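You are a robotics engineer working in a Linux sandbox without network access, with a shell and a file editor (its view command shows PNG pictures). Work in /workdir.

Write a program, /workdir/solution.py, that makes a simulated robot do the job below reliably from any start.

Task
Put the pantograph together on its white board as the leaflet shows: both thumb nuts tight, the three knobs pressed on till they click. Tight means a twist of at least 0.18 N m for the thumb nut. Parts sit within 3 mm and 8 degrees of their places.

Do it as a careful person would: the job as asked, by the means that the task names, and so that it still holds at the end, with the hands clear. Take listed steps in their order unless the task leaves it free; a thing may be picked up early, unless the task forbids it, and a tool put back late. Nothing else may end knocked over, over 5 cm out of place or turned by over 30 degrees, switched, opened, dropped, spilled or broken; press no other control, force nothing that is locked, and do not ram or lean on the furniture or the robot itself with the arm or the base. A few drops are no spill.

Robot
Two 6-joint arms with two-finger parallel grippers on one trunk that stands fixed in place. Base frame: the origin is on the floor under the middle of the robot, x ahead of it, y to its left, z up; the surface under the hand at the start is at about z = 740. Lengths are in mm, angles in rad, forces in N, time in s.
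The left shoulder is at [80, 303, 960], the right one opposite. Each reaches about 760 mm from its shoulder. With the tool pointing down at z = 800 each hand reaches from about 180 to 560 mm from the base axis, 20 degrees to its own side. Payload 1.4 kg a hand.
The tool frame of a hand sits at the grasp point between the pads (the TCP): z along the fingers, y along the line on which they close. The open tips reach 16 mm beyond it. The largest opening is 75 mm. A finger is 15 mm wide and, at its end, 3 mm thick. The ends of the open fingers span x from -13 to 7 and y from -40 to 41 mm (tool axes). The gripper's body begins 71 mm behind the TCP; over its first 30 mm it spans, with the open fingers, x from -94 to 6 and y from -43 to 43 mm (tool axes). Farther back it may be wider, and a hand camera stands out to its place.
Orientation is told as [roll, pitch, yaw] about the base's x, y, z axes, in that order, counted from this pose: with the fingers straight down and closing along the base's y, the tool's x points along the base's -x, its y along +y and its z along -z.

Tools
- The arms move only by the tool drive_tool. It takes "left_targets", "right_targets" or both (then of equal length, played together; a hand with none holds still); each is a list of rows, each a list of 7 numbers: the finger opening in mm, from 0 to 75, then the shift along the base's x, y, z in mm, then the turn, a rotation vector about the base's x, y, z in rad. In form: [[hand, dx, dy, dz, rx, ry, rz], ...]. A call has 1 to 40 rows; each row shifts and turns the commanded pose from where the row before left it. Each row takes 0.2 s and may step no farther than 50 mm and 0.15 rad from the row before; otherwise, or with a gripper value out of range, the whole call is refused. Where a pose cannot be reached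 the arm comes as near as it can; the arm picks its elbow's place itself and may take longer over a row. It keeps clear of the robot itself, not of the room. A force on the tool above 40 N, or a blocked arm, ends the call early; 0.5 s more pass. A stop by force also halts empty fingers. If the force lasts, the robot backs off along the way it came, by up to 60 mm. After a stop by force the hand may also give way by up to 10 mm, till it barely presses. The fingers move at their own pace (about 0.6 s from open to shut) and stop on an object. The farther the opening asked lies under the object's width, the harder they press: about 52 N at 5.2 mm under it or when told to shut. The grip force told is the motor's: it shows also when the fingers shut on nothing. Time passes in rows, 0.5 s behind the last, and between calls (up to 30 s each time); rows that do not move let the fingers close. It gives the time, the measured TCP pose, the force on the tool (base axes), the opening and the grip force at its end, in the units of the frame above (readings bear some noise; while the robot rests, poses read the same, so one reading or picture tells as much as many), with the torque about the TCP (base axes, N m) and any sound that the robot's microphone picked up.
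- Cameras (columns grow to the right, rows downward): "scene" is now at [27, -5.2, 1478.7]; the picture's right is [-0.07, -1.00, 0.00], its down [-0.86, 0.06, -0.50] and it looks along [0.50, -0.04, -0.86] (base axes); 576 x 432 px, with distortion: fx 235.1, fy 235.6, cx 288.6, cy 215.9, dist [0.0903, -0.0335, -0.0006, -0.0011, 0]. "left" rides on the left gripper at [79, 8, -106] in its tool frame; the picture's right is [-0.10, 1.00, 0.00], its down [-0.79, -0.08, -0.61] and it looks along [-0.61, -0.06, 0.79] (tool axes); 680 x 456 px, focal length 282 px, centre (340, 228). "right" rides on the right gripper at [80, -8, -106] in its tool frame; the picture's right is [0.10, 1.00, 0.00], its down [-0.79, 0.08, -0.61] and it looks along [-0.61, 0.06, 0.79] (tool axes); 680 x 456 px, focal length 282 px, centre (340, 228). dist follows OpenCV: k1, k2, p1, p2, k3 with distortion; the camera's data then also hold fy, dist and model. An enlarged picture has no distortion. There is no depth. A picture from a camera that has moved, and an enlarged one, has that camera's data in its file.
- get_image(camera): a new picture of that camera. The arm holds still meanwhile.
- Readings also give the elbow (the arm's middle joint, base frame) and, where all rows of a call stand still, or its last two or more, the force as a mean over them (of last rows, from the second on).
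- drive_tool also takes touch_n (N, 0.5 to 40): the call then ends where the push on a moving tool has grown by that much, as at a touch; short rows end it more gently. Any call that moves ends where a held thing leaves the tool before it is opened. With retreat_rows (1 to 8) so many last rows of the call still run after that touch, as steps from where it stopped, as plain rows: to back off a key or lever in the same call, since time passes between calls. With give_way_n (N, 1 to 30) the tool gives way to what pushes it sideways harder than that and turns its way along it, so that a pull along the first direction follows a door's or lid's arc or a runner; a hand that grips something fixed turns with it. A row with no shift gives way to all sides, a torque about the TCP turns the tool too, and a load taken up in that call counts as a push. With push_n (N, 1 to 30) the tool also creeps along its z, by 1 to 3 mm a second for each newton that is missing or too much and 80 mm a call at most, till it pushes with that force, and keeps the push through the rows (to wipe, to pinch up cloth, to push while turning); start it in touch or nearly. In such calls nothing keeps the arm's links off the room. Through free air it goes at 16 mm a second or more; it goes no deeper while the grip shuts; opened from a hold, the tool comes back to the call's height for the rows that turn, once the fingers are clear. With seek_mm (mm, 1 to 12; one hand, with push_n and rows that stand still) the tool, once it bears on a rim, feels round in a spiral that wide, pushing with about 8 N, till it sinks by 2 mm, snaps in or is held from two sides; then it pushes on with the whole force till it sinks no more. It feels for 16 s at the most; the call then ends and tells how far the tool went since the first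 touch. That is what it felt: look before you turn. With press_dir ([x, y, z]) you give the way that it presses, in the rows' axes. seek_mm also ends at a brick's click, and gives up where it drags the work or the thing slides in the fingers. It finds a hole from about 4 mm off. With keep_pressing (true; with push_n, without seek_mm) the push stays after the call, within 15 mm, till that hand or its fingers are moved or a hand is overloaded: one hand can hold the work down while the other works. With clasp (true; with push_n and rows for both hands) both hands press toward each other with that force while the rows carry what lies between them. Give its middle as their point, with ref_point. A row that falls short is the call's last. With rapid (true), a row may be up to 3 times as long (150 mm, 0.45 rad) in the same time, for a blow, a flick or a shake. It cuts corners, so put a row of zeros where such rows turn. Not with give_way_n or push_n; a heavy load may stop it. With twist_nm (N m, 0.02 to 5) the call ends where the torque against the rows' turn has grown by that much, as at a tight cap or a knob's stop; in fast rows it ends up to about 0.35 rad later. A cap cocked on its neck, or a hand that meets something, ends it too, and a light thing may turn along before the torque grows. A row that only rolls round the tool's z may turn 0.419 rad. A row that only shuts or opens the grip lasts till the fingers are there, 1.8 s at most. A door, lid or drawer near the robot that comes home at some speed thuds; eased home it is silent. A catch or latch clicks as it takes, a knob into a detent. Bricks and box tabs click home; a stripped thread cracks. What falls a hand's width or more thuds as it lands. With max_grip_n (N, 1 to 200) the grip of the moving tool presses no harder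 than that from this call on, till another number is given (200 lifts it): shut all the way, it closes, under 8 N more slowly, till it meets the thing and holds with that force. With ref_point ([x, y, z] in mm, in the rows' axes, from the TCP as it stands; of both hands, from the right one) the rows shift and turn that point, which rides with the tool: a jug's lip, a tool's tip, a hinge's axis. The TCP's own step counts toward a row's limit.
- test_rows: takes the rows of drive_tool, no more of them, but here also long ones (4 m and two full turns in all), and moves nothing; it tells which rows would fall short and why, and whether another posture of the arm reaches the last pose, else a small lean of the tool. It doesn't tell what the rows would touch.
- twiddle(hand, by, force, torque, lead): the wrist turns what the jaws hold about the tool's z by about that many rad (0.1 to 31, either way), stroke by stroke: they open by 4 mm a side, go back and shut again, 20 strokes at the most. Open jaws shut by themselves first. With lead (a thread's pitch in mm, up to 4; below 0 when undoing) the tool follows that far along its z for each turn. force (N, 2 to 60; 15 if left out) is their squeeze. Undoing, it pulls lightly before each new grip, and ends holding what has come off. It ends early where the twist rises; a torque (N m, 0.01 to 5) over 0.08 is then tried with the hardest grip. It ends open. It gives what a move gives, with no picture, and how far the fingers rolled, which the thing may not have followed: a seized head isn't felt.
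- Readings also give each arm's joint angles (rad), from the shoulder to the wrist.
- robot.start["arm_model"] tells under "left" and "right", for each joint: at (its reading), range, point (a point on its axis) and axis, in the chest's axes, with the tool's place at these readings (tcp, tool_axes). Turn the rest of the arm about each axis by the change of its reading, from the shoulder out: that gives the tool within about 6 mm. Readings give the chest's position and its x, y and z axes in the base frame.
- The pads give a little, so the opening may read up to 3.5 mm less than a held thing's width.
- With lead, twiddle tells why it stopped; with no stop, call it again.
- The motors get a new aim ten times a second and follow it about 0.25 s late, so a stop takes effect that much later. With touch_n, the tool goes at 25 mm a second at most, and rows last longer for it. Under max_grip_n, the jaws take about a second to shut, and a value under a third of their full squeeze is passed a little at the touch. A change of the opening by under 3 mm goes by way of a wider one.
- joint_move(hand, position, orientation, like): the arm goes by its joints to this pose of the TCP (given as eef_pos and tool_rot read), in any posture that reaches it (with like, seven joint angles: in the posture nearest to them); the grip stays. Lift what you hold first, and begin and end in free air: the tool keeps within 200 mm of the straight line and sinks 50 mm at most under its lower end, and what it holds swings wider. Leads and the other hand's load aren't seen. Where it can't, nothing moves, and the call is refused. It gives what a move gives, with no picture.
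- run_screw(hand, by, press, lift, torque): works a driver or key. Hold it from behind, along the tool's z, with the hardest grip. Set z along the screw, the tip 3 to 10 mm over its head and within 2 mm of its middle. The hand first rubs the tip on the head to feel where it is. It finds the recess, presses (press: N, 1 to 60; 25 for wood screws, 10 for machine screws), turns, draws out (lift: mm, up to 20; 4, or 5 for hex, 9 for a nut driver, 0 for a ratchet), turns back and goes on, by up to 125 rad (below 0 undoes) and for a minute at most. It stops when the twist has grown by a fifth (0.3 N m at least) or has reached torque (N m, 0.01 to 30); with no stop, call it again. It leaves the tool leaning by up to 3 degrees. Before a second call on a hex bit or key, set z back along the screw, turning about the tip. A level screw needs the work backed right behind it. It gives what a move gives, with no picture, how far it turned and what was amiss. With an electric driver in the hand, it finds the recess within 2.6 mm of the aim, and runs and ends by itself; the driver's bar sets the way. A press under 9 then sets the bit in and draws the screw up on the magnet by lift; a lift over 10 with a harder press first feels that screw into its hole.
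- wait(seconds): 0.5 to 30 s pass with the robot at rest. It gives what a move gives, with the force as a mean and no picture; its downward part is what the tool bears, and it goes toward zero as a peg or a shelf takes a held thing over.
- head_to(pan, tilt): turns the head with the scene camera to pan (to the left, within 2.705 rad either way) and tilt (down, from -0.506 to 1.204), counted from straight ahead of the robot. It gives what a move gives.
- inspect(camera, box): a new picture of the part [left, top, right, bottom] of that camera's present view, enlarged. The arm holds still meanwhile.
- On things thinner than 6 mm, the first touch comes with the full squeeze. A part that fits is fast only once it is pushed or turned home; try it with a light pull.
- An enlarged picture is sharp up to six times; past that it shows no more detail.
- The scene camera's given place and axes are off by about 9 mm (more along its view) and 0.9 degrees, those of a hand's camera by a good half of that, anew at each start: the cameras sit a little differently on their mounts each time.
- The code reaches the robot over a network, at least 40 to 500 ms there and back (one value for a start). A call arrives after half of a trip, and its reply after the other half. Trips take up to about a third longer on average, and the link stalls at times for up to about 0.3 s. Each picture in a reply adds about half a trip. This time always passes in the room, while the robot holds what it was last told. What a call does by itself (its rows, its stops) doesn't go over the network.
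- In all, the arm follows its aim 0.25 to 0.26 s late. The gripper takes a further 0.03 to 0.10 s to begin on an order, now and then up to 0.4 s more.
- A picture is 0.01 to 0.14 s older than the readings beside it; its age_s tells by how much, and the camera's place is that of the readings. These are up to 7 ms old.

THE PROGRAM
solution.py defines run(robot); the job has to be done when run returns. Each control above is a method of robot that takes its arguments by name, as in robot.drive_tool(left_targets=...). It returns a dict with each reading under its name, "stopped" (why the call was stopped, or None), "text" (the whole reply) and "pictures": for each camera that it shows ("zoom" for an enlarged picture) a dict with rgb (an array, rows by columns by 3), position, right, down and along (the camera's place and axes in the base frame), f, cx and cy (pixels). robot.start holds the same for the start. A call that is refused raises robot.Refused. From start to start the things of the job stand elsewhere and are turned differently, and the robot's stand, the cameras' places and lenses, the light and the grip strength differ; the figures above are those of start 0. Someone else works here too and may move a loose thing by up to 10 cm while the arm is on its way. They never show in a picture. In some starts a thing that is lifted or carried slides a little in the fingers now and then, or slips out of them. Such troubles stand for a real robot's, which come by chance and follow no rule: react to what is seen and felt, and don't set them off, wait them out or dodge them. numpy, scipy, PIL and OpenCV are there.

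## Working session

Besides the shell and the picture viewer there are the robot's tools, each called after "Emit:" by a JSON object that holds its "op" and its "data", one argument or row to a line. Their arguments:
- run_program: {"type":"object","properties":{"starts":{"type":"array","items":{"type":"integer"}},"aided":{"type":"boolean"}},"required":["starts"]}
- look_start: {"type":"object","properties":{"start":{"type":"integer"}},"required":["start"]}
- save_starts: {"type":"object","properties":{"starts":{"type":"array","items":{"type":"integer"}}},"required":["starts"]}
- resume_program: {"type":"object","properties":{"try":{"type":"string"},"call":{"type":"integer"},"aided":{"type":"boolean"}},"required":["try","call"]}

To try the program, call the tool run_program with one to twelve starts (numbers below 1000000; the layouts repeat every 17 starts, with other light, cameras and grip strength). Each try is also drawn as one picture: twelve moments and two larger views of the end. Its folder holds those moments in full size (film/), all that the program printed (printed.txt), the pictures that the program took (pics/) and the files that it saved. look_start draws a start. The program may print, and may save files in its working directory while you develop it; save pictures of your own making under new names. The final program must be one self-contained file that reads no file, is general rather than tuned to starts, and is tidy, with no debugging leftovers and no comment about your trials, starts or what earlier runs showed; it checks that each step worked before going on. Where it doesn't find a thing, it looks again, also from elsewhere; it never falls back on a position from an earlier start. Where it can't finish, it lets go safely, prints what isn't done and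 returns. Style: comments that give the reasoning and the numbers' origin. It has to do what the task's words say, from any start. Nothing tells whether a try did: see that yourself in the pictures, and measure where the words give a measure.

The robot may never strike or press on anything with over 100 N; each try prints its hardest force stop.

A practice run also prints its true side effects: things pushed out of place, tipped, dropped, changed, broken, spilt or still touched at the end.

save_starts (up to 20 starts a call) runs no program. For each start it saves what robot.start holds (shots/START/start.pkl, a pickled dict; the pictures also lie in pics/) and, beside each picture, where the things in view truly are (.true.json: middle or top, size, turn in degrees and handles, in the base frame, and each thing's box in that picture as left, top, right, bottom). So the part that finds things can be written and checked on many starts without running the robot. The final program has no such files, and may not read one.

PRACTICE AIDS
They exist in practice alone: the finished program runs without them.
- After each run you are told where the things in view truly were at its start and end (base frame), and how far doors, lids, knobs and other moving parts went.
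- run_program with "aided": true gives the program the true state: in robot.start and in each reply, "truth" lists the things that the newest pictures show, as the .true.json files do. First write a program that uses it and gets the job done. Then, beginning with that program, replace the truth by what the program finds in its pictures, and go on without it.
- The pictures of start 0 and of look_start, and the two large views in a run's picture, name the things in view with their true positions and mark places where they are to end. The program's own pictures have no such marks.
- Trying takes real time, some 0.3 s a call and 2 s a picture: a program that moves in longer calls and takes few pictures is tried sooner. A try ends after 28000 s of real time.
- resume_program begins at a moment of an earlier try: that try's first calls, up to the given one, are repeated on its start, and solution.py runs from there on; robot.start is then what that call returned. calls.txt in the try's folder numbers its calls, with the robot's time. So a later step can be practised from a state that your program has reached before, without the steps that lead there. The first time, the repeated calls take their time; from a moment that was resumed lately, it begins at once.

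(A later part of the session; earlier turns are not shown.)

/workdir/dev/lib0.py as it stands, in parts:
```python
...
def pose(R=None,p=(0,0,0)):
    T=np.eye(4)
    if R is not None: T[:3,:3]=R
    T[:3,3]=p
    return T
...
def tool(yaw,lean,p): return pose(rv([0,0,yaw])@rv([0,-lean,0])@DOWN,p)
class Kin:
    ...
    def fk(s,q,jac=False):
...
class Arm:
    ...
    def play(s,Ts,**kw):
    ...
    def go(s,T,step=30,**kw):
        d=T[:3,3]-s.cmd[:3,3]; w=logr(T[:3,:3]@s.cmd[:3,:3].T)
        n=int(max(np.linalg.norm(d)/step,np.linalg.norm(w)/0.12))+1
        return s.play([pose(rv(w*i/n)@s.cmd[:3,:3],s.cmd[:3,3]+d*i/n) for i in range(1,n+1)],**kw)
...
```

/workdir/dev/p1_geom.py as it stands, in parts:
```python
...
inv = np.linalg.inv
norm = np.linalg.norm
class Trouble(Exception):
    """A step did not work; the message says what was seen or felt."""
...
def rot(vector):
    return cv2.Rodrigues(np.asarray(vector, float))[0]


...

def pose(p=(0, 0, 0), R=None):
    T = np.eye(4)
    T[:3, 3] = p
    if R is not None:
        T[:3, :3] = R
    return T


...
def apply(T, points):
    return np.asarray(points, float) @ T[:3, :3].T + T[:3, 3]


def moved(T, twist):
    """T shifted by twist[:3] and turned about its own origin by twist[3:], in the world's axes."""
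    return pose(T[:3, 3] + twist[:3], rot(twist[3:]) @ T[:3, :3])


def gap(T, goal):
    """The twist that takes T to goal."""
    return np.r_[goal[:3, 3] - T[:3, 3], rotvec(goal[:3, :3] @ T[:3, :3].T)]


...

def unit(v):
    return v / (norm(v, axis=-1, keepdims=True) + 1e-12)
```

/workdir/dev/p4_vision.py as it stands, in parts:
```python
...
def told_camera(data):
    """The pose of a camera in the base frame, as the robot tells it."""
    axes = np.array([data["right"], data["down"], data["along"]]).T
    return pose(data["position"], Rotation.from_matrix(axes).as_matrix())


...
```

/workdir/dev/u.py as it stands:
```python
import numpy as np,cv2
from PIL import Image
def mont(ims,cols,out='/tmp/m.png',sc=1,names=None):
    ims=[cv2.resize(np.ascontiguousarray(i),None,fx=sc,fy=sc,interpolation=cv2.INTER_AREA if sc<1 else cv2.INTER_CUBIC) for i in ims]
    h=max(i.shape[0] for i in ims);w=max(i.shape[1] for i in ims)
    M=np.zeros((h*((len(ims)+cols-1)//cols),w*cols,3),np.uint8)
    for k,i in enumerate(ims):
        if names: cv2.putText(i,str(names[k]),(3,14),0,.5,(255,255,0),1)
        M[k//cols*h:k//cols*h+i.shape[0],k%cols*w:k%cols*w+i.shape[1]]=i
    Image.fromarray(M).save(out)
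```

```bash
cd /workdir/dev; cat > e4.py <<'E'
def run(robot):
    R=Arm(robot,'right');log=[];k=R.k
    def rec(tag,**kw): log.append(dict(tag=tag,r={a:v for a,v in R.r.items() if a not in('pictures','truth')},cmd=R.cmd.copy(),qc=R.qc.copy(),**kw))
    qr=lambda:np.array(R.r['right_joint angles'])[J]
    rng=np.random.default_rng(1); d=np.array([4.5,13,5,6,7,7])*1e-3; sag=np.array([0,2.5,0,0,0,0])*1e-3
    for T in [tool(.5,0,[350,-120,850]),tool(.5,.4,[520,-50,850]),tool(0,0,[260,-250,870])]:
        R.go(T); rec('go')
        for i in range(10):
            g=qr()+rng.normal(size=6)*(.008 if i%2 else .02)
            qc=g-sag+np.sign(g-qr())*d*.8
            R.play([k.fk(qc)]*(1 if i<5 else 3)); rec('step',g=g)
            e=g-qr(); s=np.sign(qc+sag-qr())
            qc=np.where(abs(e)<.0008,qc,np.where(np.sign(e)==s,qc+e,g-sag+np.sign(e)*d*.8))
            R.play([k.fk(qc)]); rec('trim',g=g)
            R.play([k.fk(qc)]*5); rec('hold',g=g)
    R.w=0
    for T in [tool(.5,0,[350,-160,790]),tool(.4,.5,[420,-170,790]),tool(1.8,.4,[350,-160,790])]:
        R.go(pose(T[:3,:3],T[:3,3]+[0,0,40]));R.go(T)
        for dz in(-25,-35,-45,-55,-65,-45,-25,0):
            R.go(pose(T[:3,:3],T[:3,3]+[0,0,dz]),step=5); R.play([R.cmd]*3); rec('press')
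            if R.r['stopped']: break
    T=tool(.5,0,[350,-160,790]);R.go(T);rec('pre')
    R.go(pose(T[:3,:3],T[:3,3]+[0,0,-60]),step=5,touch_n=8);rec('touch')
    R.play([R.cmd]*3);rec('touch hold')
    R.go(pose(T[:3,:3],T[:3,3]+[0,0,-30]),step=5);rec('up30')
    pickle.dump(dict(log=log,start={a:v for a,v in robot.start.items() if a!='pictures'}),open('log.pkl','wb'))
E
cat lib0.py e4.py > ../solution.py
```

```text
(no output)
```

Emit:
{"op": "run_program", "data": {
  "starts": [0,3,20],
  "aided": true
}}

```text
start 0: the program ran to its end; ended at 190 s after 151 calls; force stops 1, the hardest at 40 N; side effects: none; picture: runs/007_start0/film.png
truly, at the start (base frame, mm): threaded foot middle [333.0, -417.0, 765.0], turned -76.0 degrees; threaded foot middle [484.0, -352.0, 765.0], turned 39.0 degrees; pivot foot middle [342.0, -471.0, 765.0], turned 64.0 degrees; pivot foot middle [449.0, -406.0, 765.0], turned 64.0 degrees; long bar middle [509.0, 238.0, 756.0], turned 10.0 degrees; short bar middle [500.0, 289.0, 756.0], turned 10.0 degrees; long bar middle [492.0, 340.0, 756.0], turned 10.0 degrees; short bar middle [483.0, 392.0, 756.0], turned 10.0 degrees; lead holder middle [574.0, -387.0, 782.0], turned -99.0 degrees; ring weight middle [302.0, -356.0, 745.0], turned 57.0 degrees; thumb nut middle [681.0, -420.0, 748.0], turned 154.0 degrees; thumb nut middle [410.0, -461.0, 748.0], turned 54.0 degrees; pivot knob middle [292.0, -287.0, 749.0], turned -11.0 degrees; pivot knob middle [401.0, -357.0, 749.0], turned 10.0 degrees; anchor knob middle [393.0, -406.0, 749.0], turned -72.0 degrees; bar rest middle [496.0, 315.0, 746.0], turned -80.0 degrees
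truly, at the end (base frame, mm): threaded foot middle [333.0, -417.0, 765.0], turned -76.0 degrees; threaded foot middle [484.0, -352.0, 765.0], turned 39.0 degrees; pivot foot middle [449.0, -406.0, 765.0], turned 64.0 degrees; long bar middle [509.0, 238.0, 756.0], turned 10.0 degrees; short bar middle [500.0, 289.0, 756.0], turned 10.0 degrees; long bar middle [492.0, 340.0, 756.0], turned 10.0 degrees; short bar middle [483.0, 392.0, 756.0], turned 10.0 degrees; ring weight middle [302.0, -356.0, 745.0], turned 57.0 degrees; pivot knob middle [292.0, -287.0, 749.0], turned -11.0 degrees; pivot knob middle [401.0, -357.0, 749.0], turned 10.0 degrees; anchor knob middle [393.0, -406.0, 749.0], turned -72.0 degrees; pantograph board middle [447.0, -60.0, 767.0], turned -90.0 degrees; bar rest middle [496.0, 315.0, 746.0], turned -80.0 degrees; holder block middle [574.0, -387.0, 762.0], turned -99.0 degrees; brass collar middle [367.0, 620.0, 744.0], turned 63.0 degrees; top handle middle [477.0, 610.0, 773.0], turned 90.0 degrees
STOP stopped in row 3 (right hand): the force on the tool passed its limit at 40 N (the readings are from after the stop); the commanded pose is now the measured one

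start 3: the program ran to its end; ended at 187 s after 151 calls; force stops 1, the hardest at 40 N; side effects: none; picture: runs/007_start3/film.png
truly, at the start (base frame, mm): threaded foot middle [513.0, -259.0, 765.0], turned -37.0 degrees; threaded foot middle [380.0, -435.0, 765.0], turned 84.0 degrees; pivot foot middle [385.0, -292.0, 765.0], turned -107.0 degrees; pivot foot middle [269.0, -304.0, 765.0], turned 35.0 degrees; long bar middle [333.0, 272.0, 756.0], turned -11.0 degrees; short bar middle [343.0, 323.0, 756.0], turned -11.0 degrees; long bar middle [353.0, 375.0, 756.0], turned -11.0 degrees; short bar middle [363.0, 426.0, 756.0], turned -11.0 degrees; lead holder middle [295.0, -377.0, 782.0], turned -90.0 degrees; ring weight middle [477.0, -469.0, 745.0], turned -62.0 degrees; thumb nut middle [318.0, -272.0, 748.0], turned -93.0 degrees; thumb nut middle [626.0, -231.0, 748.0], turned 67.0 degrees; pivot knob middle [374.0, -343.0, 749.0], turned -69.0 degrees; pivot knob middle [241.0, -362.0, 749.0], turned -71.0 degrees; anchor knob middle [449.0, -375.0, 749.0], turned -17.0 degrees; holder block middle [295.0, -377.0, 762.0], turned -90.0 degrees
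truly, at the end (base frame, mm): threaded foot middle [513.0, -259.0, 765.0], turned -37.0 degrees; threaded foot middle [380.0, -435.0, 765.0], turned 84.0 degrees; pivot foot middle [385.0, -292.0, 765.0], turned -107.0 degrees; pivot foot middle [269.0, -304.0, 765.0], turned 35.0 degrees; long bar middle [333.0, 272.0, 756.0], turned -11.0 degrees; short bar middle [343.0, 323.0, 756.0], turned -11.0 degrees; long bar middle [353.0, 375.0, 756.0], turned -11.0 degrees; short bar middle [363.0, 426.0, 756.0], turned -11.0 degrees; lead holder middle [295.0, -377.0, 782.0], turned -90.0 degrees; thumb nut middle [318.0, -272.0, 748.0], turned -93.0 degrees; thumb nut middle [626.0, -231.0, 748.0], turned 67.0 degrees; pivot knob middle [374.0, -343.0, 749.0], turned -69.0 degrees; pivot knob middle [241.0, -362.0, 749.0], turned -71.0 degrees; anchor knob middle [449.0, -375.0, 749.0], turned -17.0 degrees; pantograph board middle [347.0, -10.0, 767.0], turned -90.0 degrees; holder block middle [295.0, -377.0, 762.0], turned -90.0 degrees
STOP stopped in row 3 (right hand): the force on the tool passed its limit at 40 N (the readings are from after the stop); the commanded pose is now the measured one

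start 20: the program ran to its end; ended at 262 s after 151 calls; force stops 1, the hardest at 40 N; side effects: none; picture: runs/007_start20/film.png
truly, at the start (base frame, mm): threaded foot middle [513.0, -259.0, 765.0], turned -37.0 degrees; threaded foot middle [380.0, -435.0, 765.0], turned 84.0 degrees; pivot foot middle [385.0, -292.0, 765.0], turned -107.0 degrees; pivot foot middle [269.0, -304.0, 765.0], turned 35.0 degrees; long bar middle [333.0, 272.0, 756.0], turned -11.0 degrees; short bar middle [343.0, 323.0, 756.0], turned -11.0 degrees; long bar middle [353.0, 375.0, 756.0], turned -11.0 degrees; short bar middle [363.0, 426.0, 756.0], turned -11.0 degrees; lead holder middle [295.0, -377.0, 782.0], turned -90.0 degrees; thumb nut middle [318.0, -272.0, 748.0], turned -93.0 degrees; thumb nut middle [626.0, -231.0, 748.0], turned 67.0 degrees; pivot knob middle [374.0, -343.0, 749.0], turned -69.0 degrees; pivot knob middle [241.0, -362.0, 749.0], turned -71.0 degrees; anchor knob middle [449.0, -375.0, 749.0], turned -17.0 degrees; bar rest middle [348.0, 349.0, 746.0], turned -101.0 degrees; holder block middle [295.0, -377.0, 762.0], turned -90.0 degrees
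truly, at the end (base frame, mm): threaded foot middle [513.0, -259.0, 765.0], turned -37.0 degrees; threaded foot middle [380.0, -435.0, 765.0], turned 84.0 degrees; pivot foot middle [385.0, -292.0, 765.0], turned -107.0 degrees; pivot foot middle [269.0, -304.0, 765.0], turned 35.0 degrees; long bar middle [333.0, 272.0, 756.0], turned -11.0 degrees; short bar middle [343.0, 323.0, 756.0], turned -11.0 degrees; long bar middle [353.0, 375.0, 756.0], turned -11.0 degrees; short bar middle [363.0, 426.0, 756.0], turned -11.0 degrees; lead holder middle [295.0, -377.0, 782.0], turned -90.0 degrees; thumb nut middle [318.0, -272.0, 748.0], turned -93.0 degrees; thumb nut middle [626.0, -231.0, 748.0], turned 67.0 degrees; pivot knob middle [374.0, -343.0, 749.0], turned -69.0 degrees; pivot knob middle [241.0, -362.0, 749.0], turned -71.0 degrees; anchor knob middle [449.0, -375.0, 749.0], turned -17.0 degrees; pantograph board middle [347.0, -10.0, 767.0], turned -90.0 degrees; bar rest middle [348.0, 349.0, 746.0], turned -101.0 degrees
STOP stopped in row 2 (right hand): the force on the tool passed its limit at 40 N (the readings are from after the stop); the commanded pose is now the measured one
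```

```bash
cd /workdir/dev; export OMP_NUM_THREADS=1; cat > /tmp/a.py <<'E'
import sys; sys.path.insert(0,'/workdir/dev')
from lib0 import *
np.set_printoptions(precision=1,suppress=True,linewidth=220)
for st in(0,3,20):
    D=pickle.load(open(f'../runs/007_start{st}/log.pkl','rb')); k=Kin(D['start'],'right')
    q=lambda l:np.array(l['r']['right_joint angles'])[J]
    for t in('step','trim','hold'):
        E=np.array([q(l)-l['g'] for l in D['log'] if l['tag']==t])*1e3; print(st,t,E.mean(0),E.std(0))
    L=D['log']
    S=np.array([np.sign(L[i]['g']-q(L[i-1])) for i in range(len(L)) if L[i]['tag']=='step'])
    lag=np.array([l['qc']-q(l) for l in L if l['tag']=='step'])*1e3
    big=np.array([abs(q(L[i])-q(L[i-1]))>.003 for i in range(len(L)) if L[i]['tag']=='step'])
    for s in(1,-1): print(' lag',s,[f'{lag[(S[:,j]==s)&big[:,j],j].mean():.1f}±{lag[(S[:,j]==s)&big[:,j],j].std():.1f}' for j in range(6)])
    if st!=0:
      for l in L:
        if l['tag'] not in('step','trim','hold','go'):
            r=l['r'];F=r.get('right_mean force',r['right_wrist_force']);Jm=k.fk(q(l),True)[1]
            tau=Jm[:3].T@F/1000+Jm[3:].T@r['right_moment']
            if st==3 or l['tag']!='press': print(l['tag'],np.round(l['cmd'][2,3]),np.array(r['right_eef_pos']),np.array(F),(q(l)-l['qc'])*1e3,tau/(q(l)-l['qc']),r['stopped'] or '')
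E
python3 /tmp/a.py
```

```text
0 step [ 1.3 -0.5 -0.7  2.4  0.   2.4] [3.2 3.5 5.7 4.1 2.6 4.5]
0 trim [ 0.6  0.3 -0.1  0.1  0.4  0.4] [2.4 2.6 5.7 4.3 2.3 2.8]
0 hold [ 0.7  0.2 -0.3  0.   0.4  0.5] [2.4 2.6 5.7 4.3 2.1 2.9]
 lag 1 ['3.1±3.0', '9.6±2.6', '7.4±5.3', '1.0±5.2', '4.7±2.4', '3.6±4.1']
 lag -1 ['-5.6±3.1', '-11.8±4.3', '-2.7±6.7', '-7.0±2.3', '-3.7±1.4', '-8.8±4.9']
3 step [ 2.9 -0.8  0.1  2.6  0.6  4. ] [3.1 3.6 6.8 5.4 2.5 2.9]
3 trim [ 1.  -0.5 -1.   0.6  0.5  1. ] [2.1 2.5 5.3 4.4 2.6 2.4]
3 hold [ 1.2 -0.3 -1.   0.6  0.8  1.2] [2.1 2.6 5.2 4.3 2.3 2.3]
 lag 1 ['0.0±3.1', '8.5±5.1', '4.8±6.0', '0.7±5.6', '4.9±2.8', '2.7±2.2']
 lag -1 ['-5.4±2.8', '-11.8±3.1', '-4.2±8.3', '-6.5±5.3', '-6.5±2.6', '-10.8±3.5']
press 765.0 [ 353.5 -159.2  771.4] [-0.1 -0.1  0.6] [ -1.9 -15.3  -7.9  10.7   3.2   6.2] [9.6 9.4 3.6 6.5 5.9 1.4] 
press 755.0 [ 353.8 -159.1  768.7] [-1.  -1.   7.9] [ -1.9 -34.  -14.   35.4   3.2   6.2] [93.5 66.3 53.4 15.7 26.6 -1.7] 
press 745.0 [ 353.6 -159.   767.9] [-1.7 -1.3 12.8] [  0.1 -58.5 -18.5  64.5   3.2   7.2] [-1182.4    61.8    63.7    14.3    14.5     0.6] 
press 735.0 [ 353.8 -159.3  767.2] [-2.1 -1.4 19.3] [ -1.9 -80.8 -23.6  96.9   3.2   6.2] [89.6 67.8 81.7 13.8 21.2  4.1] 
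press 725.0 [ 353.8 -159.   766.6] [-2.1 -1.4 23.9] [ -1.9 -99.9 -35.2 135.6   5.2   7.2] [72.2 69.6 74.8 11.3 21.9 -0.9] 
press 745.0 [ 354.1 -158.9  768.1] [ 0.9  0.2 14.3] [ -1.9 -49.5 -30.5  78.5   5.2   6.2] [55.7 92.6 82.   4.9 16.   2.4] 
press 765.0 [ 354.  -158.9  769.7] [ 1.8 -0.7  3. ] [  0.1  -4.3 -17.9  15.7   5.2   7.2] [-3486.    269.1    54.4   -11.3    43.1    -6.1] 
press 790.0 [ 348.7 -161.   785.2] [ 0.5  0.3 -0.6] [ 0.1 13.5  3.9 -8.   5.2  6.2] [435.8   5.4 -38.   21.8  -5.2  -8. ] 
press 765.0 [ 423.5 -168.4  775.1] [-2.  -0.4  6.5] [  5.8 -22.8 -14.   30.5   9.9   5.6] [20.  84.5 47.6  1.2 -3.3  0.7] 
press 755.0 [ 423.3 -168.4  774.1] [-4.7 -1.6 13.7] [  5.8 -53.9 -19.2  64.8   9.9   5.6] [ 7.3 72.9 57.6  3.8 -3.1 -1.1] 
press 745.0 [ 423.5 -168.7  773.1] [-9.  -3.1 23.5] [  3.8 -83.  -21.8  97.5   9.9   5.6] [19.3 79.  66.6  6.5 -1.6 -0.9] 
press 735.0 [ 422.9 -168.5  771.3] [-12.8  -4.5  31.9] [   3.8 -111.9  -23.8  128.4    9.9    5.6] [ 4.3 79.3 74.5  7.2 -1.2  5.7] 
press 725.0 [ 424.7 -167.5  775.7] [-0.3 -0.1  1. ] [   3.8 -156.7  -32.1  177.5    7.9    5.6] [10.8  2.   3.8 -0.  -0.6 -6. ] 
press 745.0 [ 418.6 -170.4  779.9] [ 0.   0.3 -0.8] [   1.8 -107.   -31.8  155.5    5.9    5.6] [50.1 -2.9 -5.7  0.4 -9.4  5.3] 
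press 765.0 [ 418.2 -170.3  800.1] [-0.  -0.1 -1. ] [   3.8 -101.8  -41.   157.5    5.9    5.6] [-13.9  -3.2  -6.    0.3   5.8   1.6] 
press 790.0 [ 418.7 -169.2  824.4] [ 0.2 -0.1 -0.9] [  5.8 -83.4 -59.  160.1   5.9   5.6] [-6.8 -3.3 -2.9  0.1  4.1 -3.3] 
press 765.0 [ 355.4 -161.   812.2] [-0.1 -0.3  0.4] [  -3.3 -120.8  -62.   170.6    7.8    5.5] [16.7  0.4 -0.5  0.5  5.5  2.1] 
press 755.0 [ 354.4 -161.   802.8] [ 0.1 -0.2  0.8] [  -3.3 -131.8  -51.   167.8    7.8    5.5] [34.5  1.8  2.8  0.1  5.3  5.8] 
press 745.0 [ 355.3 -160.3  793.1] [ 0.1 -0.3  0.8] [  -1.3 -134.9  -46.5  166.3    7.8    5.5] [70.6  1.5  2.4  0.1  7.5 -0.7] 
press 735.0 [ 354.5 -159.8  781.4] [ 0.  -0.4  0.5] [  -0.3 -137.   -34.4  156.3    7.8    7.5] [360.2   0.7   0.4   0.4  10.9  -0.6] 
press 725.0 [ 355.2 -159.6  772.5] [ 0.3 -0.6  2.8] [  -0.3 -142.   -32.7  160.6    7.8    7.5] [804.3   5.8  15.6  -0.1   6.4   0.6] 
press 745.0 [ 348.2 -162.5  783.1] [ 0.2 -0.2 -0.7] [  -1.3 -111.9  -32.5  155.3    7.8    5.5] [89.7 -2.  -3.3 -0.  11.   3.7] 
press 765.0 [ 348.4 -162.   801. ] [ 0.  -0.4 -0.9] [ -0.3 -98.8 -39.  146.6   7.8   5.5] [676.7  -2.7  -5.4   0.1  17.4   5.1] 
press 790.0 [ 349.7 -161.6  826.9] [-0.1 -0.1 -0.7] [ -0.3 -83.6 -61.4 155.9   7.8   5.5] [53.7 -2.4 -2.8  0.1  7.5 -0.2] 
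pre 790.0 [ 351.5 -159.2  835. ] [-1.  -1.  -0.4] [  0.1 -94.5 -61.1 145.   -3.8  -4.8] [-669.2   -2.8   -8.7    2.    -8.    16.1] 
touch 730.0 [ 355.6 -157.8  778.7] [-0.7 -0.4  1.3] [  -3.9 -116.8  -43.6  149.8   -4.8   -2.8] [ 4.9  2.2 -2.6  1.6  4.3  0.1] 
touch hold 730.0 [ 355.3 -157.5  778.6] [ 0.2 -0.1  0.6] [  -1.9 -116.8  -43.6  149.8   -4.8   -2.8] [21.   1.5  2.4  0.3 -4.6  6. ] 
up30 760.0 [ 348.6 -160.7  796.3] [-0.8 -0.7 -0.4] [ -1.9 -77.  -42.1 138.6  -4.8  -2.8] [ 43.   -3.4 -10.3   1.4  -7.7   7.4] 
20 step [ 0.7 -1.9  1.9  0.4  1.2  0.3] [2.1 3.9 4.2 4.4 2.4 2.5]
20 trim [ 0.1 -0.5 -0.2  1.1  0.3  0.5] [2.6 3.1 4.7 4.9 2.2 1.8]
20 hold [-0.2 -0.4 -0.3  1.1  0.5  0.4] [2.4 3.1 4.8 4.8 2.3 1.7]
 lag 1 ['2.9±2.1', '13.6±3.9', '2.2±3.7', '3.5±5.5', '4.8±2.1', '6.9±2.3']
 lag -1 ['-4.5±2.3', '-12.9±3.9', '-5.4±3.5', '-4.9±3.9', '-7.4±3.0', '-7.4±1.8']
pre 790.0 [ 358.6 -157.9  837.9] [-3.2 -2.   0.8] [  -6.8 -103.6  -64.3  126.2   -4.7  -13.8] [ 15.1  -1.9 -18.3   7.3  -8.8   3.4] 
touch 730.0 [ 361.3 -155.9  782.2] [0.3 0.2 0.6] [  -3.8 -135.   -36.7  129.1   -3.7   -9.8] [ 3.4  1.8  6.2 -0.4  6.3 -3.3] 
touch hold 730.0 [ 361.1 -156.   782.2] [-0.2 -0.2  0.7] [  -3.8 -135.   -36.7  129.1   -3.7   -9.8] [ 3.3  1.2  0.1  0.7 -6.8  2.5] 
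up30 760.0 [ 354.8 -159.3  800.5] [-0.9 -0.1 -0.2] [ -5.8 -94.2 -42.2 122.9  -3.7  -9.8] [-26.9  -1.8  -7.9   1.4  16.2   4.6] 
```

```bash
cd /workdir/dev; export OMP_NUM_THREADS=1; cat > /tmp/a.py <<'E'
import sys; sys.path.insert(0,'/workdir/dev')
from lib0 import *
np.set_printoptions(precision=0,suppress=True,linewidth=220,formatter={'float':lambda x:f'{x:4.0f}'})
for st in(0,):
    D=pickle.load(open(f'../runs/007_start{st}/log.pkl','rb')); k=Kin(D['start'],'right')
    q=lambda l:np.array(l['r']['right_joint angles'])[J]
    L=D['log']
    for i in range(1,32):
        l=L[i]
        if l['tag'] in('hold','go'): continue
        print(l['tag'],'dcmd',(l['qc']-L[i-1]['qc'])*1e3,'dq',(q(l)-q(L[i-1]))*1e3,'lag',(l['qc']-q(l))*1e3,'err .1mm',(k.fk(q(l))[:3,3]-k.fk(l['g'])[:3,3])*10)
E
python3 /tmp/a.py
```

```text
step dcmd [  11   20   16  -26   20   17] dq [   7   10    7  -28   20    9] lag [   4   14    4   -3    4    6] err .1mm [  11    3   19]
trim dcmd [   0    6   -0   10  -11    0] dq [   0   13    1    4   -6   -2] lag [   4    8    3    3   -1    8] err .1mm [ -18   -4  -23]
step dcmd [ -11    5    4    4    9    4] dq [  -4    5    2    0    2    2] lag [  -4    8    5    7    4    8] err .1mm [   9    2   -1]
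trim dcmd [   0    0    1    2  -11    2] dq [   0    2    4    5   -4    3] lag [  -4    6    2    5   -3    7] err .1mm [ -20   -6  -12]
step dcmd [ -15  -22  -15   12   10  -19] dq [ -14   -4   -2   11    4   -5] lag [  -4  -12  -12    6    2   -6] err .1mm [ -19  -14  -12]
trim dcmd [  -0   -0   -8    1  -11   -1] dq [   0    2   -7    3   -4    0] lag [  -4  -14  -12    4   -5   -7] err .1mm [  -9   -1   -4]
step dcmd [  -6   -1   16  -11   21   21] dq [  -4   -2    0   -3    9    7] lag [  -6  -13    4   -4    7    7] err .1mm [  -3    9   -0]
trim dcmd [  -2   -0    0   -0    1    1] dq [  -3    2    0    1    0    0] lag [  -5  -15    4   -5    8    8] err .1mm [  -2   -2   -6]
step dcmd [ -53  -38  -12   -8    2    2] dq [ -53  -40    0   -5    9    4] lag [  -5  -11   -7   -8    1    6] err .1mm [ -14  -12    2]
trim dcmd [  -1   21   -3   -3  -11   -0] dq [  -3    0    0   -5   -6    0] lag [  -3   10  -11   -7   -4    6] err .1mm [  -3   -6   -0]
step dcmd [  24  -32    4   28   15    5] dq [  14   -4   -4   21    2    3] lag [   7  -18   -3    0    9    8] err .1mm [  -9  -11  -12]
trim dcmd [   3   -5    8  -10    3    2] dq [   8   -7   -1   -4    7    5] lag [   1  -16    6   -5    5    5] err .1mm [   1   14   11]
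step dcmd [ -15  -30    1   14  -35  -24] dq [ -12  -28    0    3  -28  -15] lag [  -2  -18    7    4   -2   -4] err .1mm [   4    1   -9]
trim dcmd [   7   -5    3  -10   11   11] dq [   4   -6    3   -3    2    1] lag [   1  -17    8   -3    7    6] err .1mm [   2   12    3]
step dcmd [  -5   -4  -12    8   -1  -16] dq [  -2   -2    0    2    4   -1] lag [  -2  -18   -5    4    2   -9] err .1mm [  -5  -13  -19]
trim dcmd [   7   -6   -0  -10  -11   -3] dq [   3   -7    0   -4   -4   -7] lag [   2  -17   -5   -2   -5   -5] err .1mm [   3    6    2]
step dcmd [  13   43   15  -21   26  -11] dq [   9   14    2  -12   12   -7] lag [   6   12    8   -9    8   -9] err .1mm [   9   -0   23]
trim dcmd [   3    4    4   -4    3   -3] dq [   5    7    0    0    4   -2] lag [   4    9   13  -14    7  -10] err .1mm [  -2    5    0]
step dcmd [   6  -30   -2    9  -22    2] dq [   4   -2   -2    4  -12   -4] lag [   7  -19   13   -9   -4   -4] err .1mm [  16    0   -1]
trim dcmd [   3   -7    9   -4   11   11] dq [   3  -14   12   -5    3    4] lag [   7  -12   11   -8    5    3] err .1mm [   0   -0   18]
```

```bash
cd /workdir/dev; export OMP_NUM_THREADS=1; rm -f /tmp/m*.png; cat > /tmp/a.py <<'E'
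import sys; sys.path.insert(0,'/workdir/dev')
from g0 import *
import json
from PIL import Image
from scipy.optimize import least_squares
d=json.load(open('../runs/002_start0/pics/001_zoom.json'));print(d)
s=pickle.load(open('../shots/0/start.pkl','rb'));print({k:v for k,v in s['pictures']['scene'].items() if k!='rgb'})
ims=[pickle.load(open(f'../shots/{i}/start.pkl','rb'))['pictures']['scene']['rgb'][50:330,90:490] for i in range(17)]
mont(ims,5,'/tmp/m1.png',0.95,list(range(17)))
E
python3 /tmp/a.py; grep -l leaflet ../shots/*/pics/*.true.json | head -3; cat ../runs/002_start0/printed.txt | grep -o "leaflet[^}]*}" | head -2
```

```text
{'position': [27.0, -5.2, 1478.7], 'right': [-0.0707, -0.9975, 0.0], 'down': [-0.8627, 0.0612, -0.502], 'along': [0.5008, -0.0355, -0.8649], 'f': 912.6, 'cx': 301.2, 'cy': 560.7, 'age_s': 0.095}
{'position': array([  27. ,   -5.2, 1478.7]), 'right': array([-0.07, -1.  ,  0.  ]), 'down': array([-0.86,  0.06, -0.5 ]), 'along': array([ 0.5 , -0.04, -0.86]), 'f': 235.1, 'cx': 288.6, 'cy': 215.9, 'fy': 235.6, 'dist': array([ 0.09, -0.03, -0.  , -0.  ,  0.  ]), 'model': 'radial', 'age_s': 0.125}
```

View /tmp/m1.png

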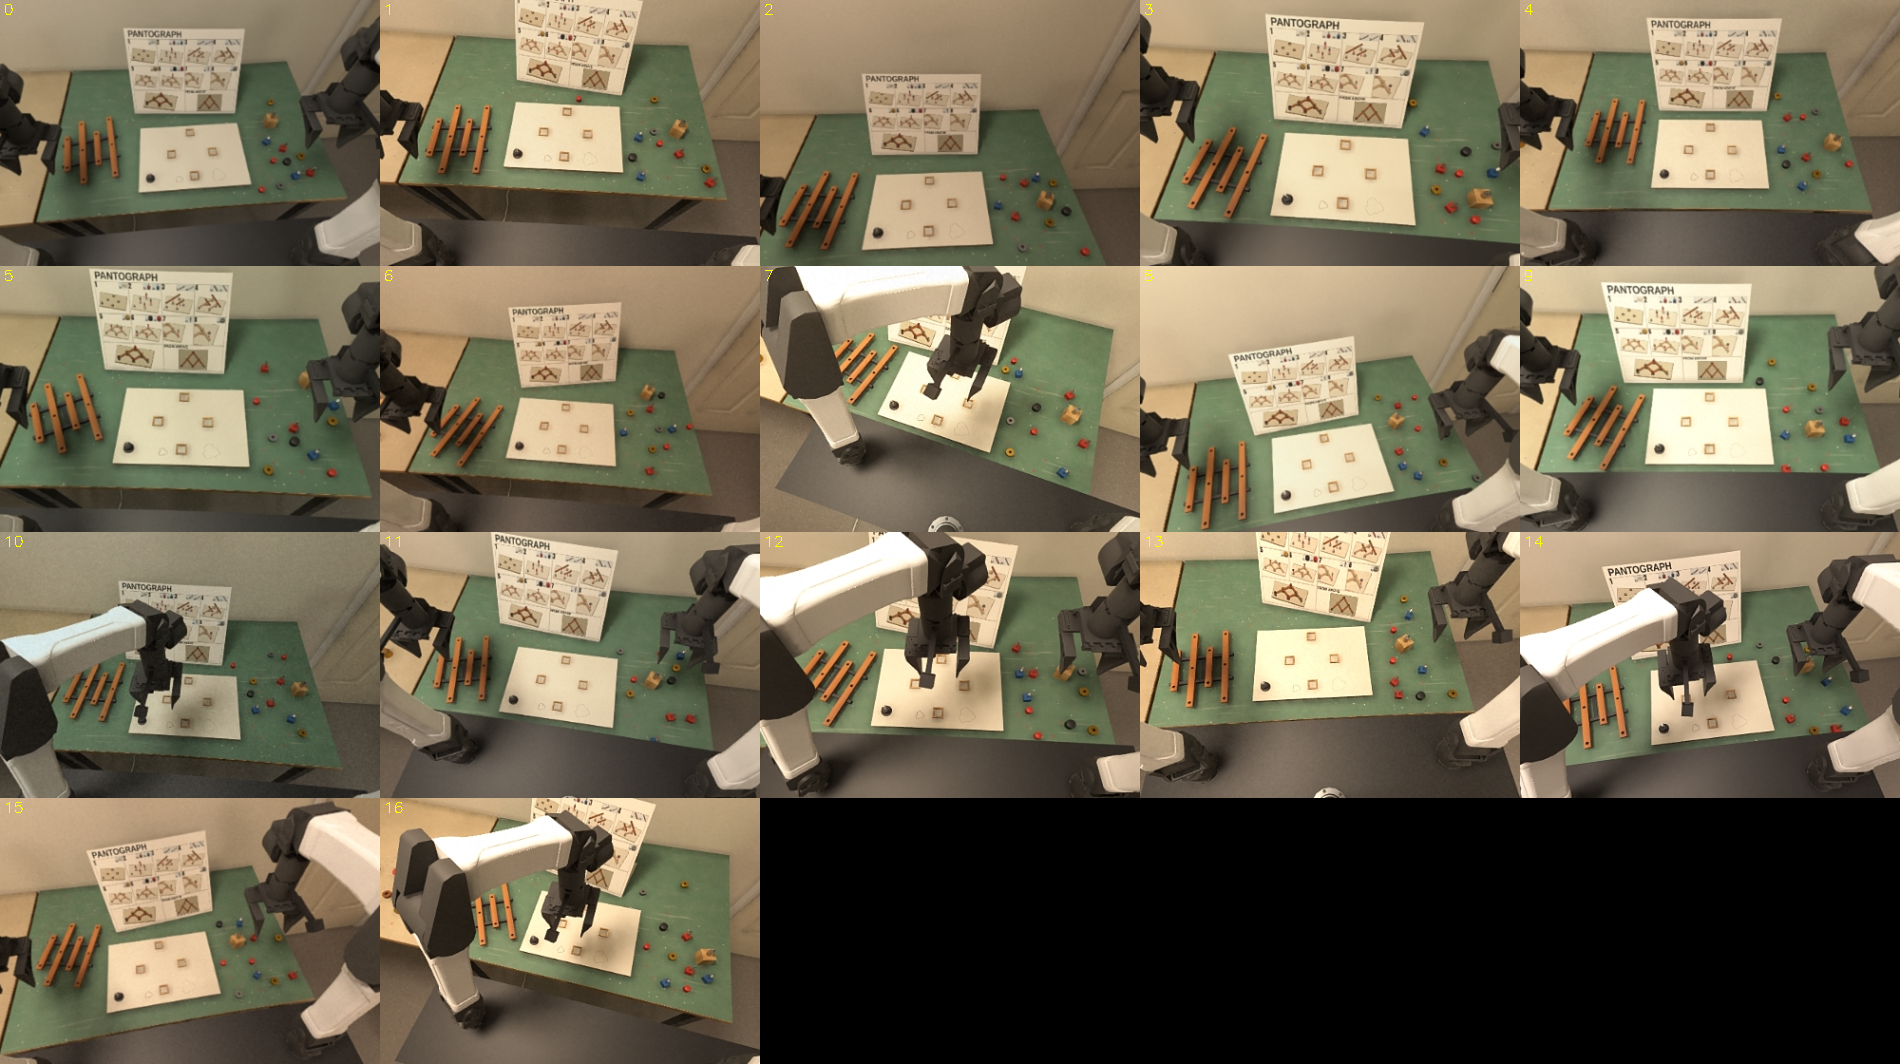

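```bash
cd /workdir/dev; df -h /workdir | tail -1; python3 - <<'E'
s=open('p1_geom.py').read()
s=s.replace('''def unit(v):''','''def dot(a, b):
    return (a * b).sum(-1)


def turn(axis, angle, v):
    """The vectors v turned about a unit axis (Rodrigues)."""
    c, s = np.cos(angle)[..., None], np.sin(angle)[..., None]
    return v * c + np.cross(axis, v) * s + axis * dot(axis, v)[..., None] * (1 - c)


def angle_about(axis, a, b):
    return np.arctan2(dot(axis, np.cross(a, b)), dot(a, b) - dot(axis, a) * dot(axis, b))


def unit(v):''').replace('''def pose(p=''','''def from_axes(*axes):
    """The rotation nearest to three rounded axes."""
    return Rotation.from_matrix(np.transpose(axes)).as_matrix()


def pose(p=''')
open('p1_geom.py','w').write(s)
s=open('p4_vision.py').read()
s=s.replace('''    axes = np.array([data["right"], data["down"], data["along"]]).T
    return pose(data["position"], Rotation.from_matrix(axes).as_matrix())''','''    return pose(data["position"], from_axes(data["right"], data["down"], data["along"]))''')
open('p4_vision.py','w').write(s)
E
cat > p5_arm.py <<'E'
# ---------------------------------------------------------------------------------------------
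# An arm
# ---------------------------------------------------------------------------------------------

JOINTS = [0, 1, 3, 4, 5, 6]             # the readings list a seventh joint that these arms lack
STIFFNESS = np.array([80, 80, 80, 10, 10, 10.0])        # N m per rad: the told torque over the lag
LAG = np.array([4, 12, 5, 5, 5, 6]) / 1000              # rad by which friction holds a joint back
QUIVER = np.array([14, 24, -20, 15, 14, 15]) / 1000     # rad that surely break a joint loose
# How far the readings may be off: the joints' zeros (rad), their give under the arm's weight
# (rad per N m), the fingers on the wrist (mm, rad), and the base as seen from the board (mm).
ERROR_SIZES = np.r_[0.02, 0.025, 0.025, 0.06, 0.06, 0.06, 0, 0.001, 0.001, 0.006, 0.006, 0,
                    [1.5] * 3, [0.008] * 3, 15, 15, 4]
USUAL_GIVE = np.array([0, 1.3, 0.8, 11, 11, 0]) / 1000
PLAY = np.array([2, 1, 1, 2, 2.5, 2.5]) / 1000          # rad of a joint that no model foretells


class Chain:
    """The kinematics of an arm as the robot tells them, in the base frame."""

    def __init__(self, start, side):
        model = start["arm_model"][side]
        chest = pose(start["chest position"], from_axes(*start["chest axes"]))
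        self.at, self.limits, points, axes = (np.array(model[key])[JOINTS] for key in ("at", "range", "point", "axis"))
        self.points, self.axes = apply(chest, points), unit(axes) @ chest[:3, :3].T
        self.tool = chest @ pose(model["tcp"], from_axes(*model["tool_axes"]))
        self.upper, self.fore = np.diff(self.points[1:4], axis=0)
        self.bend = angle_about(self.axes[2], self.upper, self.fore)
        self.limits[2, 0] = self.at[2] - self.bend + 0.15       # the elbow is never quite straight

    def forward(self, q):
        """The tool's pose, its Jacobian, and the torques of the arm's weight (guessed masses)."""
        T, points, axes = np.eye(4), np.zeros((6, 3)), np.zeros((6, 3))
        for i, (point, axis) in enumerate(zip(self.points, self.axes)):
            points[i], axes[i] = apply(T, point), T[:3, :3] @ axis
            R = rot(axis * (q[i] - self.at[i]))
            T = T @ pose(point - R @ point, R)
        T = T @ self.tool
        centres = np.vstack([(points[:-1] + points[1:]) / 2, apply(T, [-35, 0, -100])])
        levers = np.triu([[0, 1.3, 1.0, 0.45, 0.4, 0.7]] * 6)[..., None] * (centres - points[:, None])
        load = dot(axes, np.cross(levers.sum(1), [0, 0, -9.81e-3]))
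        return T, np.vstack([np.cross(axes, T[:3, 3] - points).T, axes.T]), load

    def inverse(self, T):
        """The joint angles for one pose or an array of them.

        The first joint swings a plane in which the next three bend, and the last two axes cross
        in it. Beyond the reach the elbow comes out straight, which is outside its limits.
        """
        p, (up, pitch, _, _, side, roll) = self.points, self.axes
        move = T @ inv(self.tool)
        R = move[..., :3, :3]
        wrist = p[5] + roll * dot(roll, p[4] - p[5])
        goal = R @ wrist + move[..., :3, 3] - p[0]
        swing = angle_about(up, wrist - p[0], goal)
        goal, new_roll, rolled_side = (turn(up, -swing, v) for v in (goal, R @ roll, R @ side))
        new_side = unit(np.cross(pitch, new_roll)) * np.sign(dot(side, np.cross(pitch, roll)))
        nod = angle_about(pitch, side, new_side)
        span = goal + p[0] - turn(pitch, nod, wrist - p[3]) - p[1]
        a, b = norm(self.upper), norm(self.fore)
        elbow = np.arccos(np.clip((dot(span, span) - a * a - b * b) / (2 * a * b), -1, 1)) - self.bend
        shoulder = angle_about(pitch, self.upper + turn(pitch, elbow, self.fore), span)
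        return self.at + np.stack([swing, shoulder, elbow, nod - shoulder - elbow,
                                   angle_about(new_side, turn(pitch, nod, roll), new_roll),
                                   angle_about(new_roll, new_side, rolled_side)], -1)

    def margin(self, q):
        """How far the joints are from their nearest limit."""
        return np.minimum(q - self.limits[:, 0], self.limits[:, 1] - q).min(-1)


class Arm:
    """An arm that learns from sightings where its fingers truly are, and brings them to a pose."""

    def __init__(self, robot, side):
        self.robot, self.side, self.chain = robot, side, Chain(robot.start, side)
        self.sightings, self.opening = [], 75.0
        self.told_base = np.eye(4)
        self.set_errors(np.zeros(len(ERROR_SIZES)))
        self.take_over(robot.start)

    # The model of the errors

    def set_errors(self, errors):
        self.errors, self.local = errors, np.zeros(6)
        self.zeros, give, shift, twist, stand = np.split(errors * ERROR_SIZES, [6, 12, 15, 18])
        self.give, self.tip, self.base = give + USUAL_GIVE, pose(shift, rot(twist)), pose(stand) @ self.told_base

    def model(self, q):
        """The true pose at the readings q, and its derivatives by the errors (the Jacobian first)."""
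        load = self.chain.forward(q + self.zeros)[2]
        T, jacobian, _ = self.chain.forward(q + self.zeros + self.give * load + self.local)
        T = self.base @ T @ self.tip
        jacobian = np.kron(np.eye(2), self.base[:3, :3]) @ jacobian
        return T, np.c_[jacobian, jacobian * load, np.kron(np.eye(2), T[:3, :3]), np.eye(6, 3)]

    def learn(self, seen, covariance):
        """Take in that the fingers were seen at this pose: refit the errors to all sightings."""
        self.sightings.append((self.q, seen, covariance))
        self.local = np.zeros(6)
        for _ in range(3 if len(self.sightings) < 6 else 1):
            normal, pull = np.eye(len(self.errors)), -self.errors
            for q, T, blur in self.sightings:
                expected, slopes = self.model(q)
                play = slopes[:, :6] * PLAY
                miss, weight, A = gap(expected, T), inv(blur + play @ play.T), slopes * ERROR_SIZES
                if len(self.sightings) > 5:
                    weight = weight / (1 + miss @ weight @ miss / 25)
                normal, pull = normal + A.T @ weight @ A, pull + A.T @ weight @ miss
            self.set_errors(self.errors + np.linalg.solve(normal, pull))
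        # What the model still misses here is put down to the joints, till the arm travels on.
        expected, slopes = self.model(self.q)
        play = slopes[:, :6] * 2 * PLAY
        self.local = 2 * PLAY * (play.T @ np.linalg.solve(covariance + play @ play.T, gap(expected, seen)))

    def roughly(self, T):
        """The readings for one true pose or an array of them, but for the give."""
        return self.chain.inverse(inv(self.base) @ T @ inv(self.tip)) - self.zeros

    def margin(self, T):
        return self.chain.margin(self.roughly(T))

    def joints_for(self, T):
        q = self.roughly(T)
        if self.chain.margin(q) < -0.08:
            raise Trouble(f"the {self.side} arm cannot reach {T[:3, 3].round()}")
        for _ in range(2):
            now, slopes = self.model(q)
            q = q + np.linalg.solve(slopes[:, :6], gap(now, T))
        return q.clip(self.chain.limits[:, 0] + 0.005, self.chain.limits[:, 1] - 0.005)

    # Readings

    def reading(self, name):
        return np.array(self.reply[f"{self.side}_{name}"])

    @property
    def q(self):
        return self.reading("joint angles")[JOINTS]

    @property
    def T(self):
        return self.model(self.q)[0]

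    def take_over(self, reply):
        """Go on from a reply after which the commanded pose is the measured one."""
        self.reply = reply
        self.command = self.chain.forward(self.q)[0]

    # Moves

    def drive(self, aims, **options):
        """Send the joints through these aims, one a row. Returns whether nothing stopped them."""
        rows = []
        for q in aims:
            command = self.chain.forward(q)[0]
            step, self.command = gap(self.command, command), command
            pieces = int(max(norm(step[:3]) / 49, norm(step[3:]) / 0.148)) + 1      # a row's limits
            rows += [[float(self.opening), *(step / pieces).tolist()]] * pieces
        for first in range(0, len(rows), 40):
            self.reply = self.robot.drive_tool(**{f"{self.side}_targets": rows[first:first + 40]}, **options)
            if self.reply["stopped"]:
                self.take_over(self.reply)
                return False
        return True

    @property
    def aim(self):
        return self.chain.inverse(self.command)

    def line(self, start, goal, stride):
        """Joint angles along a straight line of the fingers, about stride mm apart."""
        twist = gap(start, goal)
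        count = int(max(norm(twist[:3]), 250 * norm(twist[3:])) / stride) + 1
        return [self.joints_for(moved(start, twist * k / count)) for k in range(1, count + 1)]

    def glide(self, goal, stride=5.0):
        """Go straight to goal, each joint led by as much as its friction holds it back."""
        aims = np.array(self.line(self.T, goal, stride))
        return self.drive(aims + LAG * np.tanh((aims[-1] - self.q) / 0.008))

    def settle(self, goal, within=0.7, tries=4, way=()):
        """Come to rest at goal in free air.

        Friction stops the joints millimetres short. A quiver that dies away leaves each in the
        middle of its dead band, and what then remains is sag, which the command takes over.
        """
        q = self.joints_for(goal)
        for _ in range(tries):
            if not self.drive([*way, *(q + QUIVER * (-1) ** k * (1 - k / 11) for k in range(12))]):
                raise Trouble(f"the {self.side} arm met something: {self.reply['stopped']}")
            way = ()
            self.command = self.chain.forward(q + 0.5 * (self.q - q))[0]
            miss = gap(self.T, goal)
            if norm(miss * [1, 1, 0.4, 60, 60, 100]) < within:
                break

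    def grip(self, opening):
        """Move the fingers; a row of nothing else lasts till they are there."""
        self.opening = opening
        self.reply = self.robot.drive_tool(**{f"{self.side}_targets": [[float(opening), 0, 0, 0, 0, 0, 0]] * 2})


E
cat > /tmp/a.py <<'E'
import sys; sys.path.insert(0,'/workdir/dev')
from g0 import *
exec(open('p5_arm.py').read())
import time
class R: start=pickle.load(open('../shots/7/start.pkl','rb'))
for side in('left','right'):
    a=Arm(R,side); c=a.chain; rng=np.random.default_rng(0); print(c.limits[2],c.bend)
    Q=rng.uniform([-1,0,.5,-1,.8,-2],[1,1.3,2,1,2.3,2],(200,6)); t=time.time(); T=np.array([c.forward(q)[0] for q in Q]); print((time.time()-t)/200)
    print(np.percentile(abs(c.inverse(T)-Q),90,axis=0)*1000, c.forward(Q[0])[2])
    a.set_errors(rng.normal(size=21)); t=time.time();print(max(norm(gap(a.model(a.joints_for(a.model(q)[0]))[0],a.model(q)[0])) for q in Q[:20]),(time.time()-t)/20)
E
python3 /tmp/a.py
```

```text
/dev/vda        252G  2.1G   80G   3% /
[0.39 3.05] 1.335896667945358
0.0001312375068664551
[0.07 0.11 0.18 0.17 0.06 0.15] [ 0.    5.76  2.91 -0.25  0.17  0.01]Traceback (most recent call last):
  File "/tmp/a.py", line 10, in <module>
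    a.set_errors(rng.normal(size=21)); t=time.time();print(max(norm(gap(a.model(a.joints_for(a.model(q)[0]))[0],a.model(q)[0])) for q in Q[:20]),(time.time()-t)/20)
                                                           ~~~^^^^^^^^^^^^^^^^^^^^^^^^^^^^^^^^^^^^^^^^^^^^^^^^^^^^^^^^^^^^^^^^^^^^^^^^^^^^^^^^^^
  File "/tmp/a.py", line 10, in <genexpr>
    a.set_errors(rng.normal(size=21)); t=time.time();print(max(norm(gap(a.model(a.joints_for(a.model(q)[0]))[0],a.model(q)[0])) for q in Q[:20]),(time.time()-t)/20)
                                                                                ~~~~~~~~~~~~^^^^^^^^^^^^^^^
  File "<string>", line 125, in joints_for
g0.Trouble: the left arm cannot reach [ 341.  256. 1636.]
```

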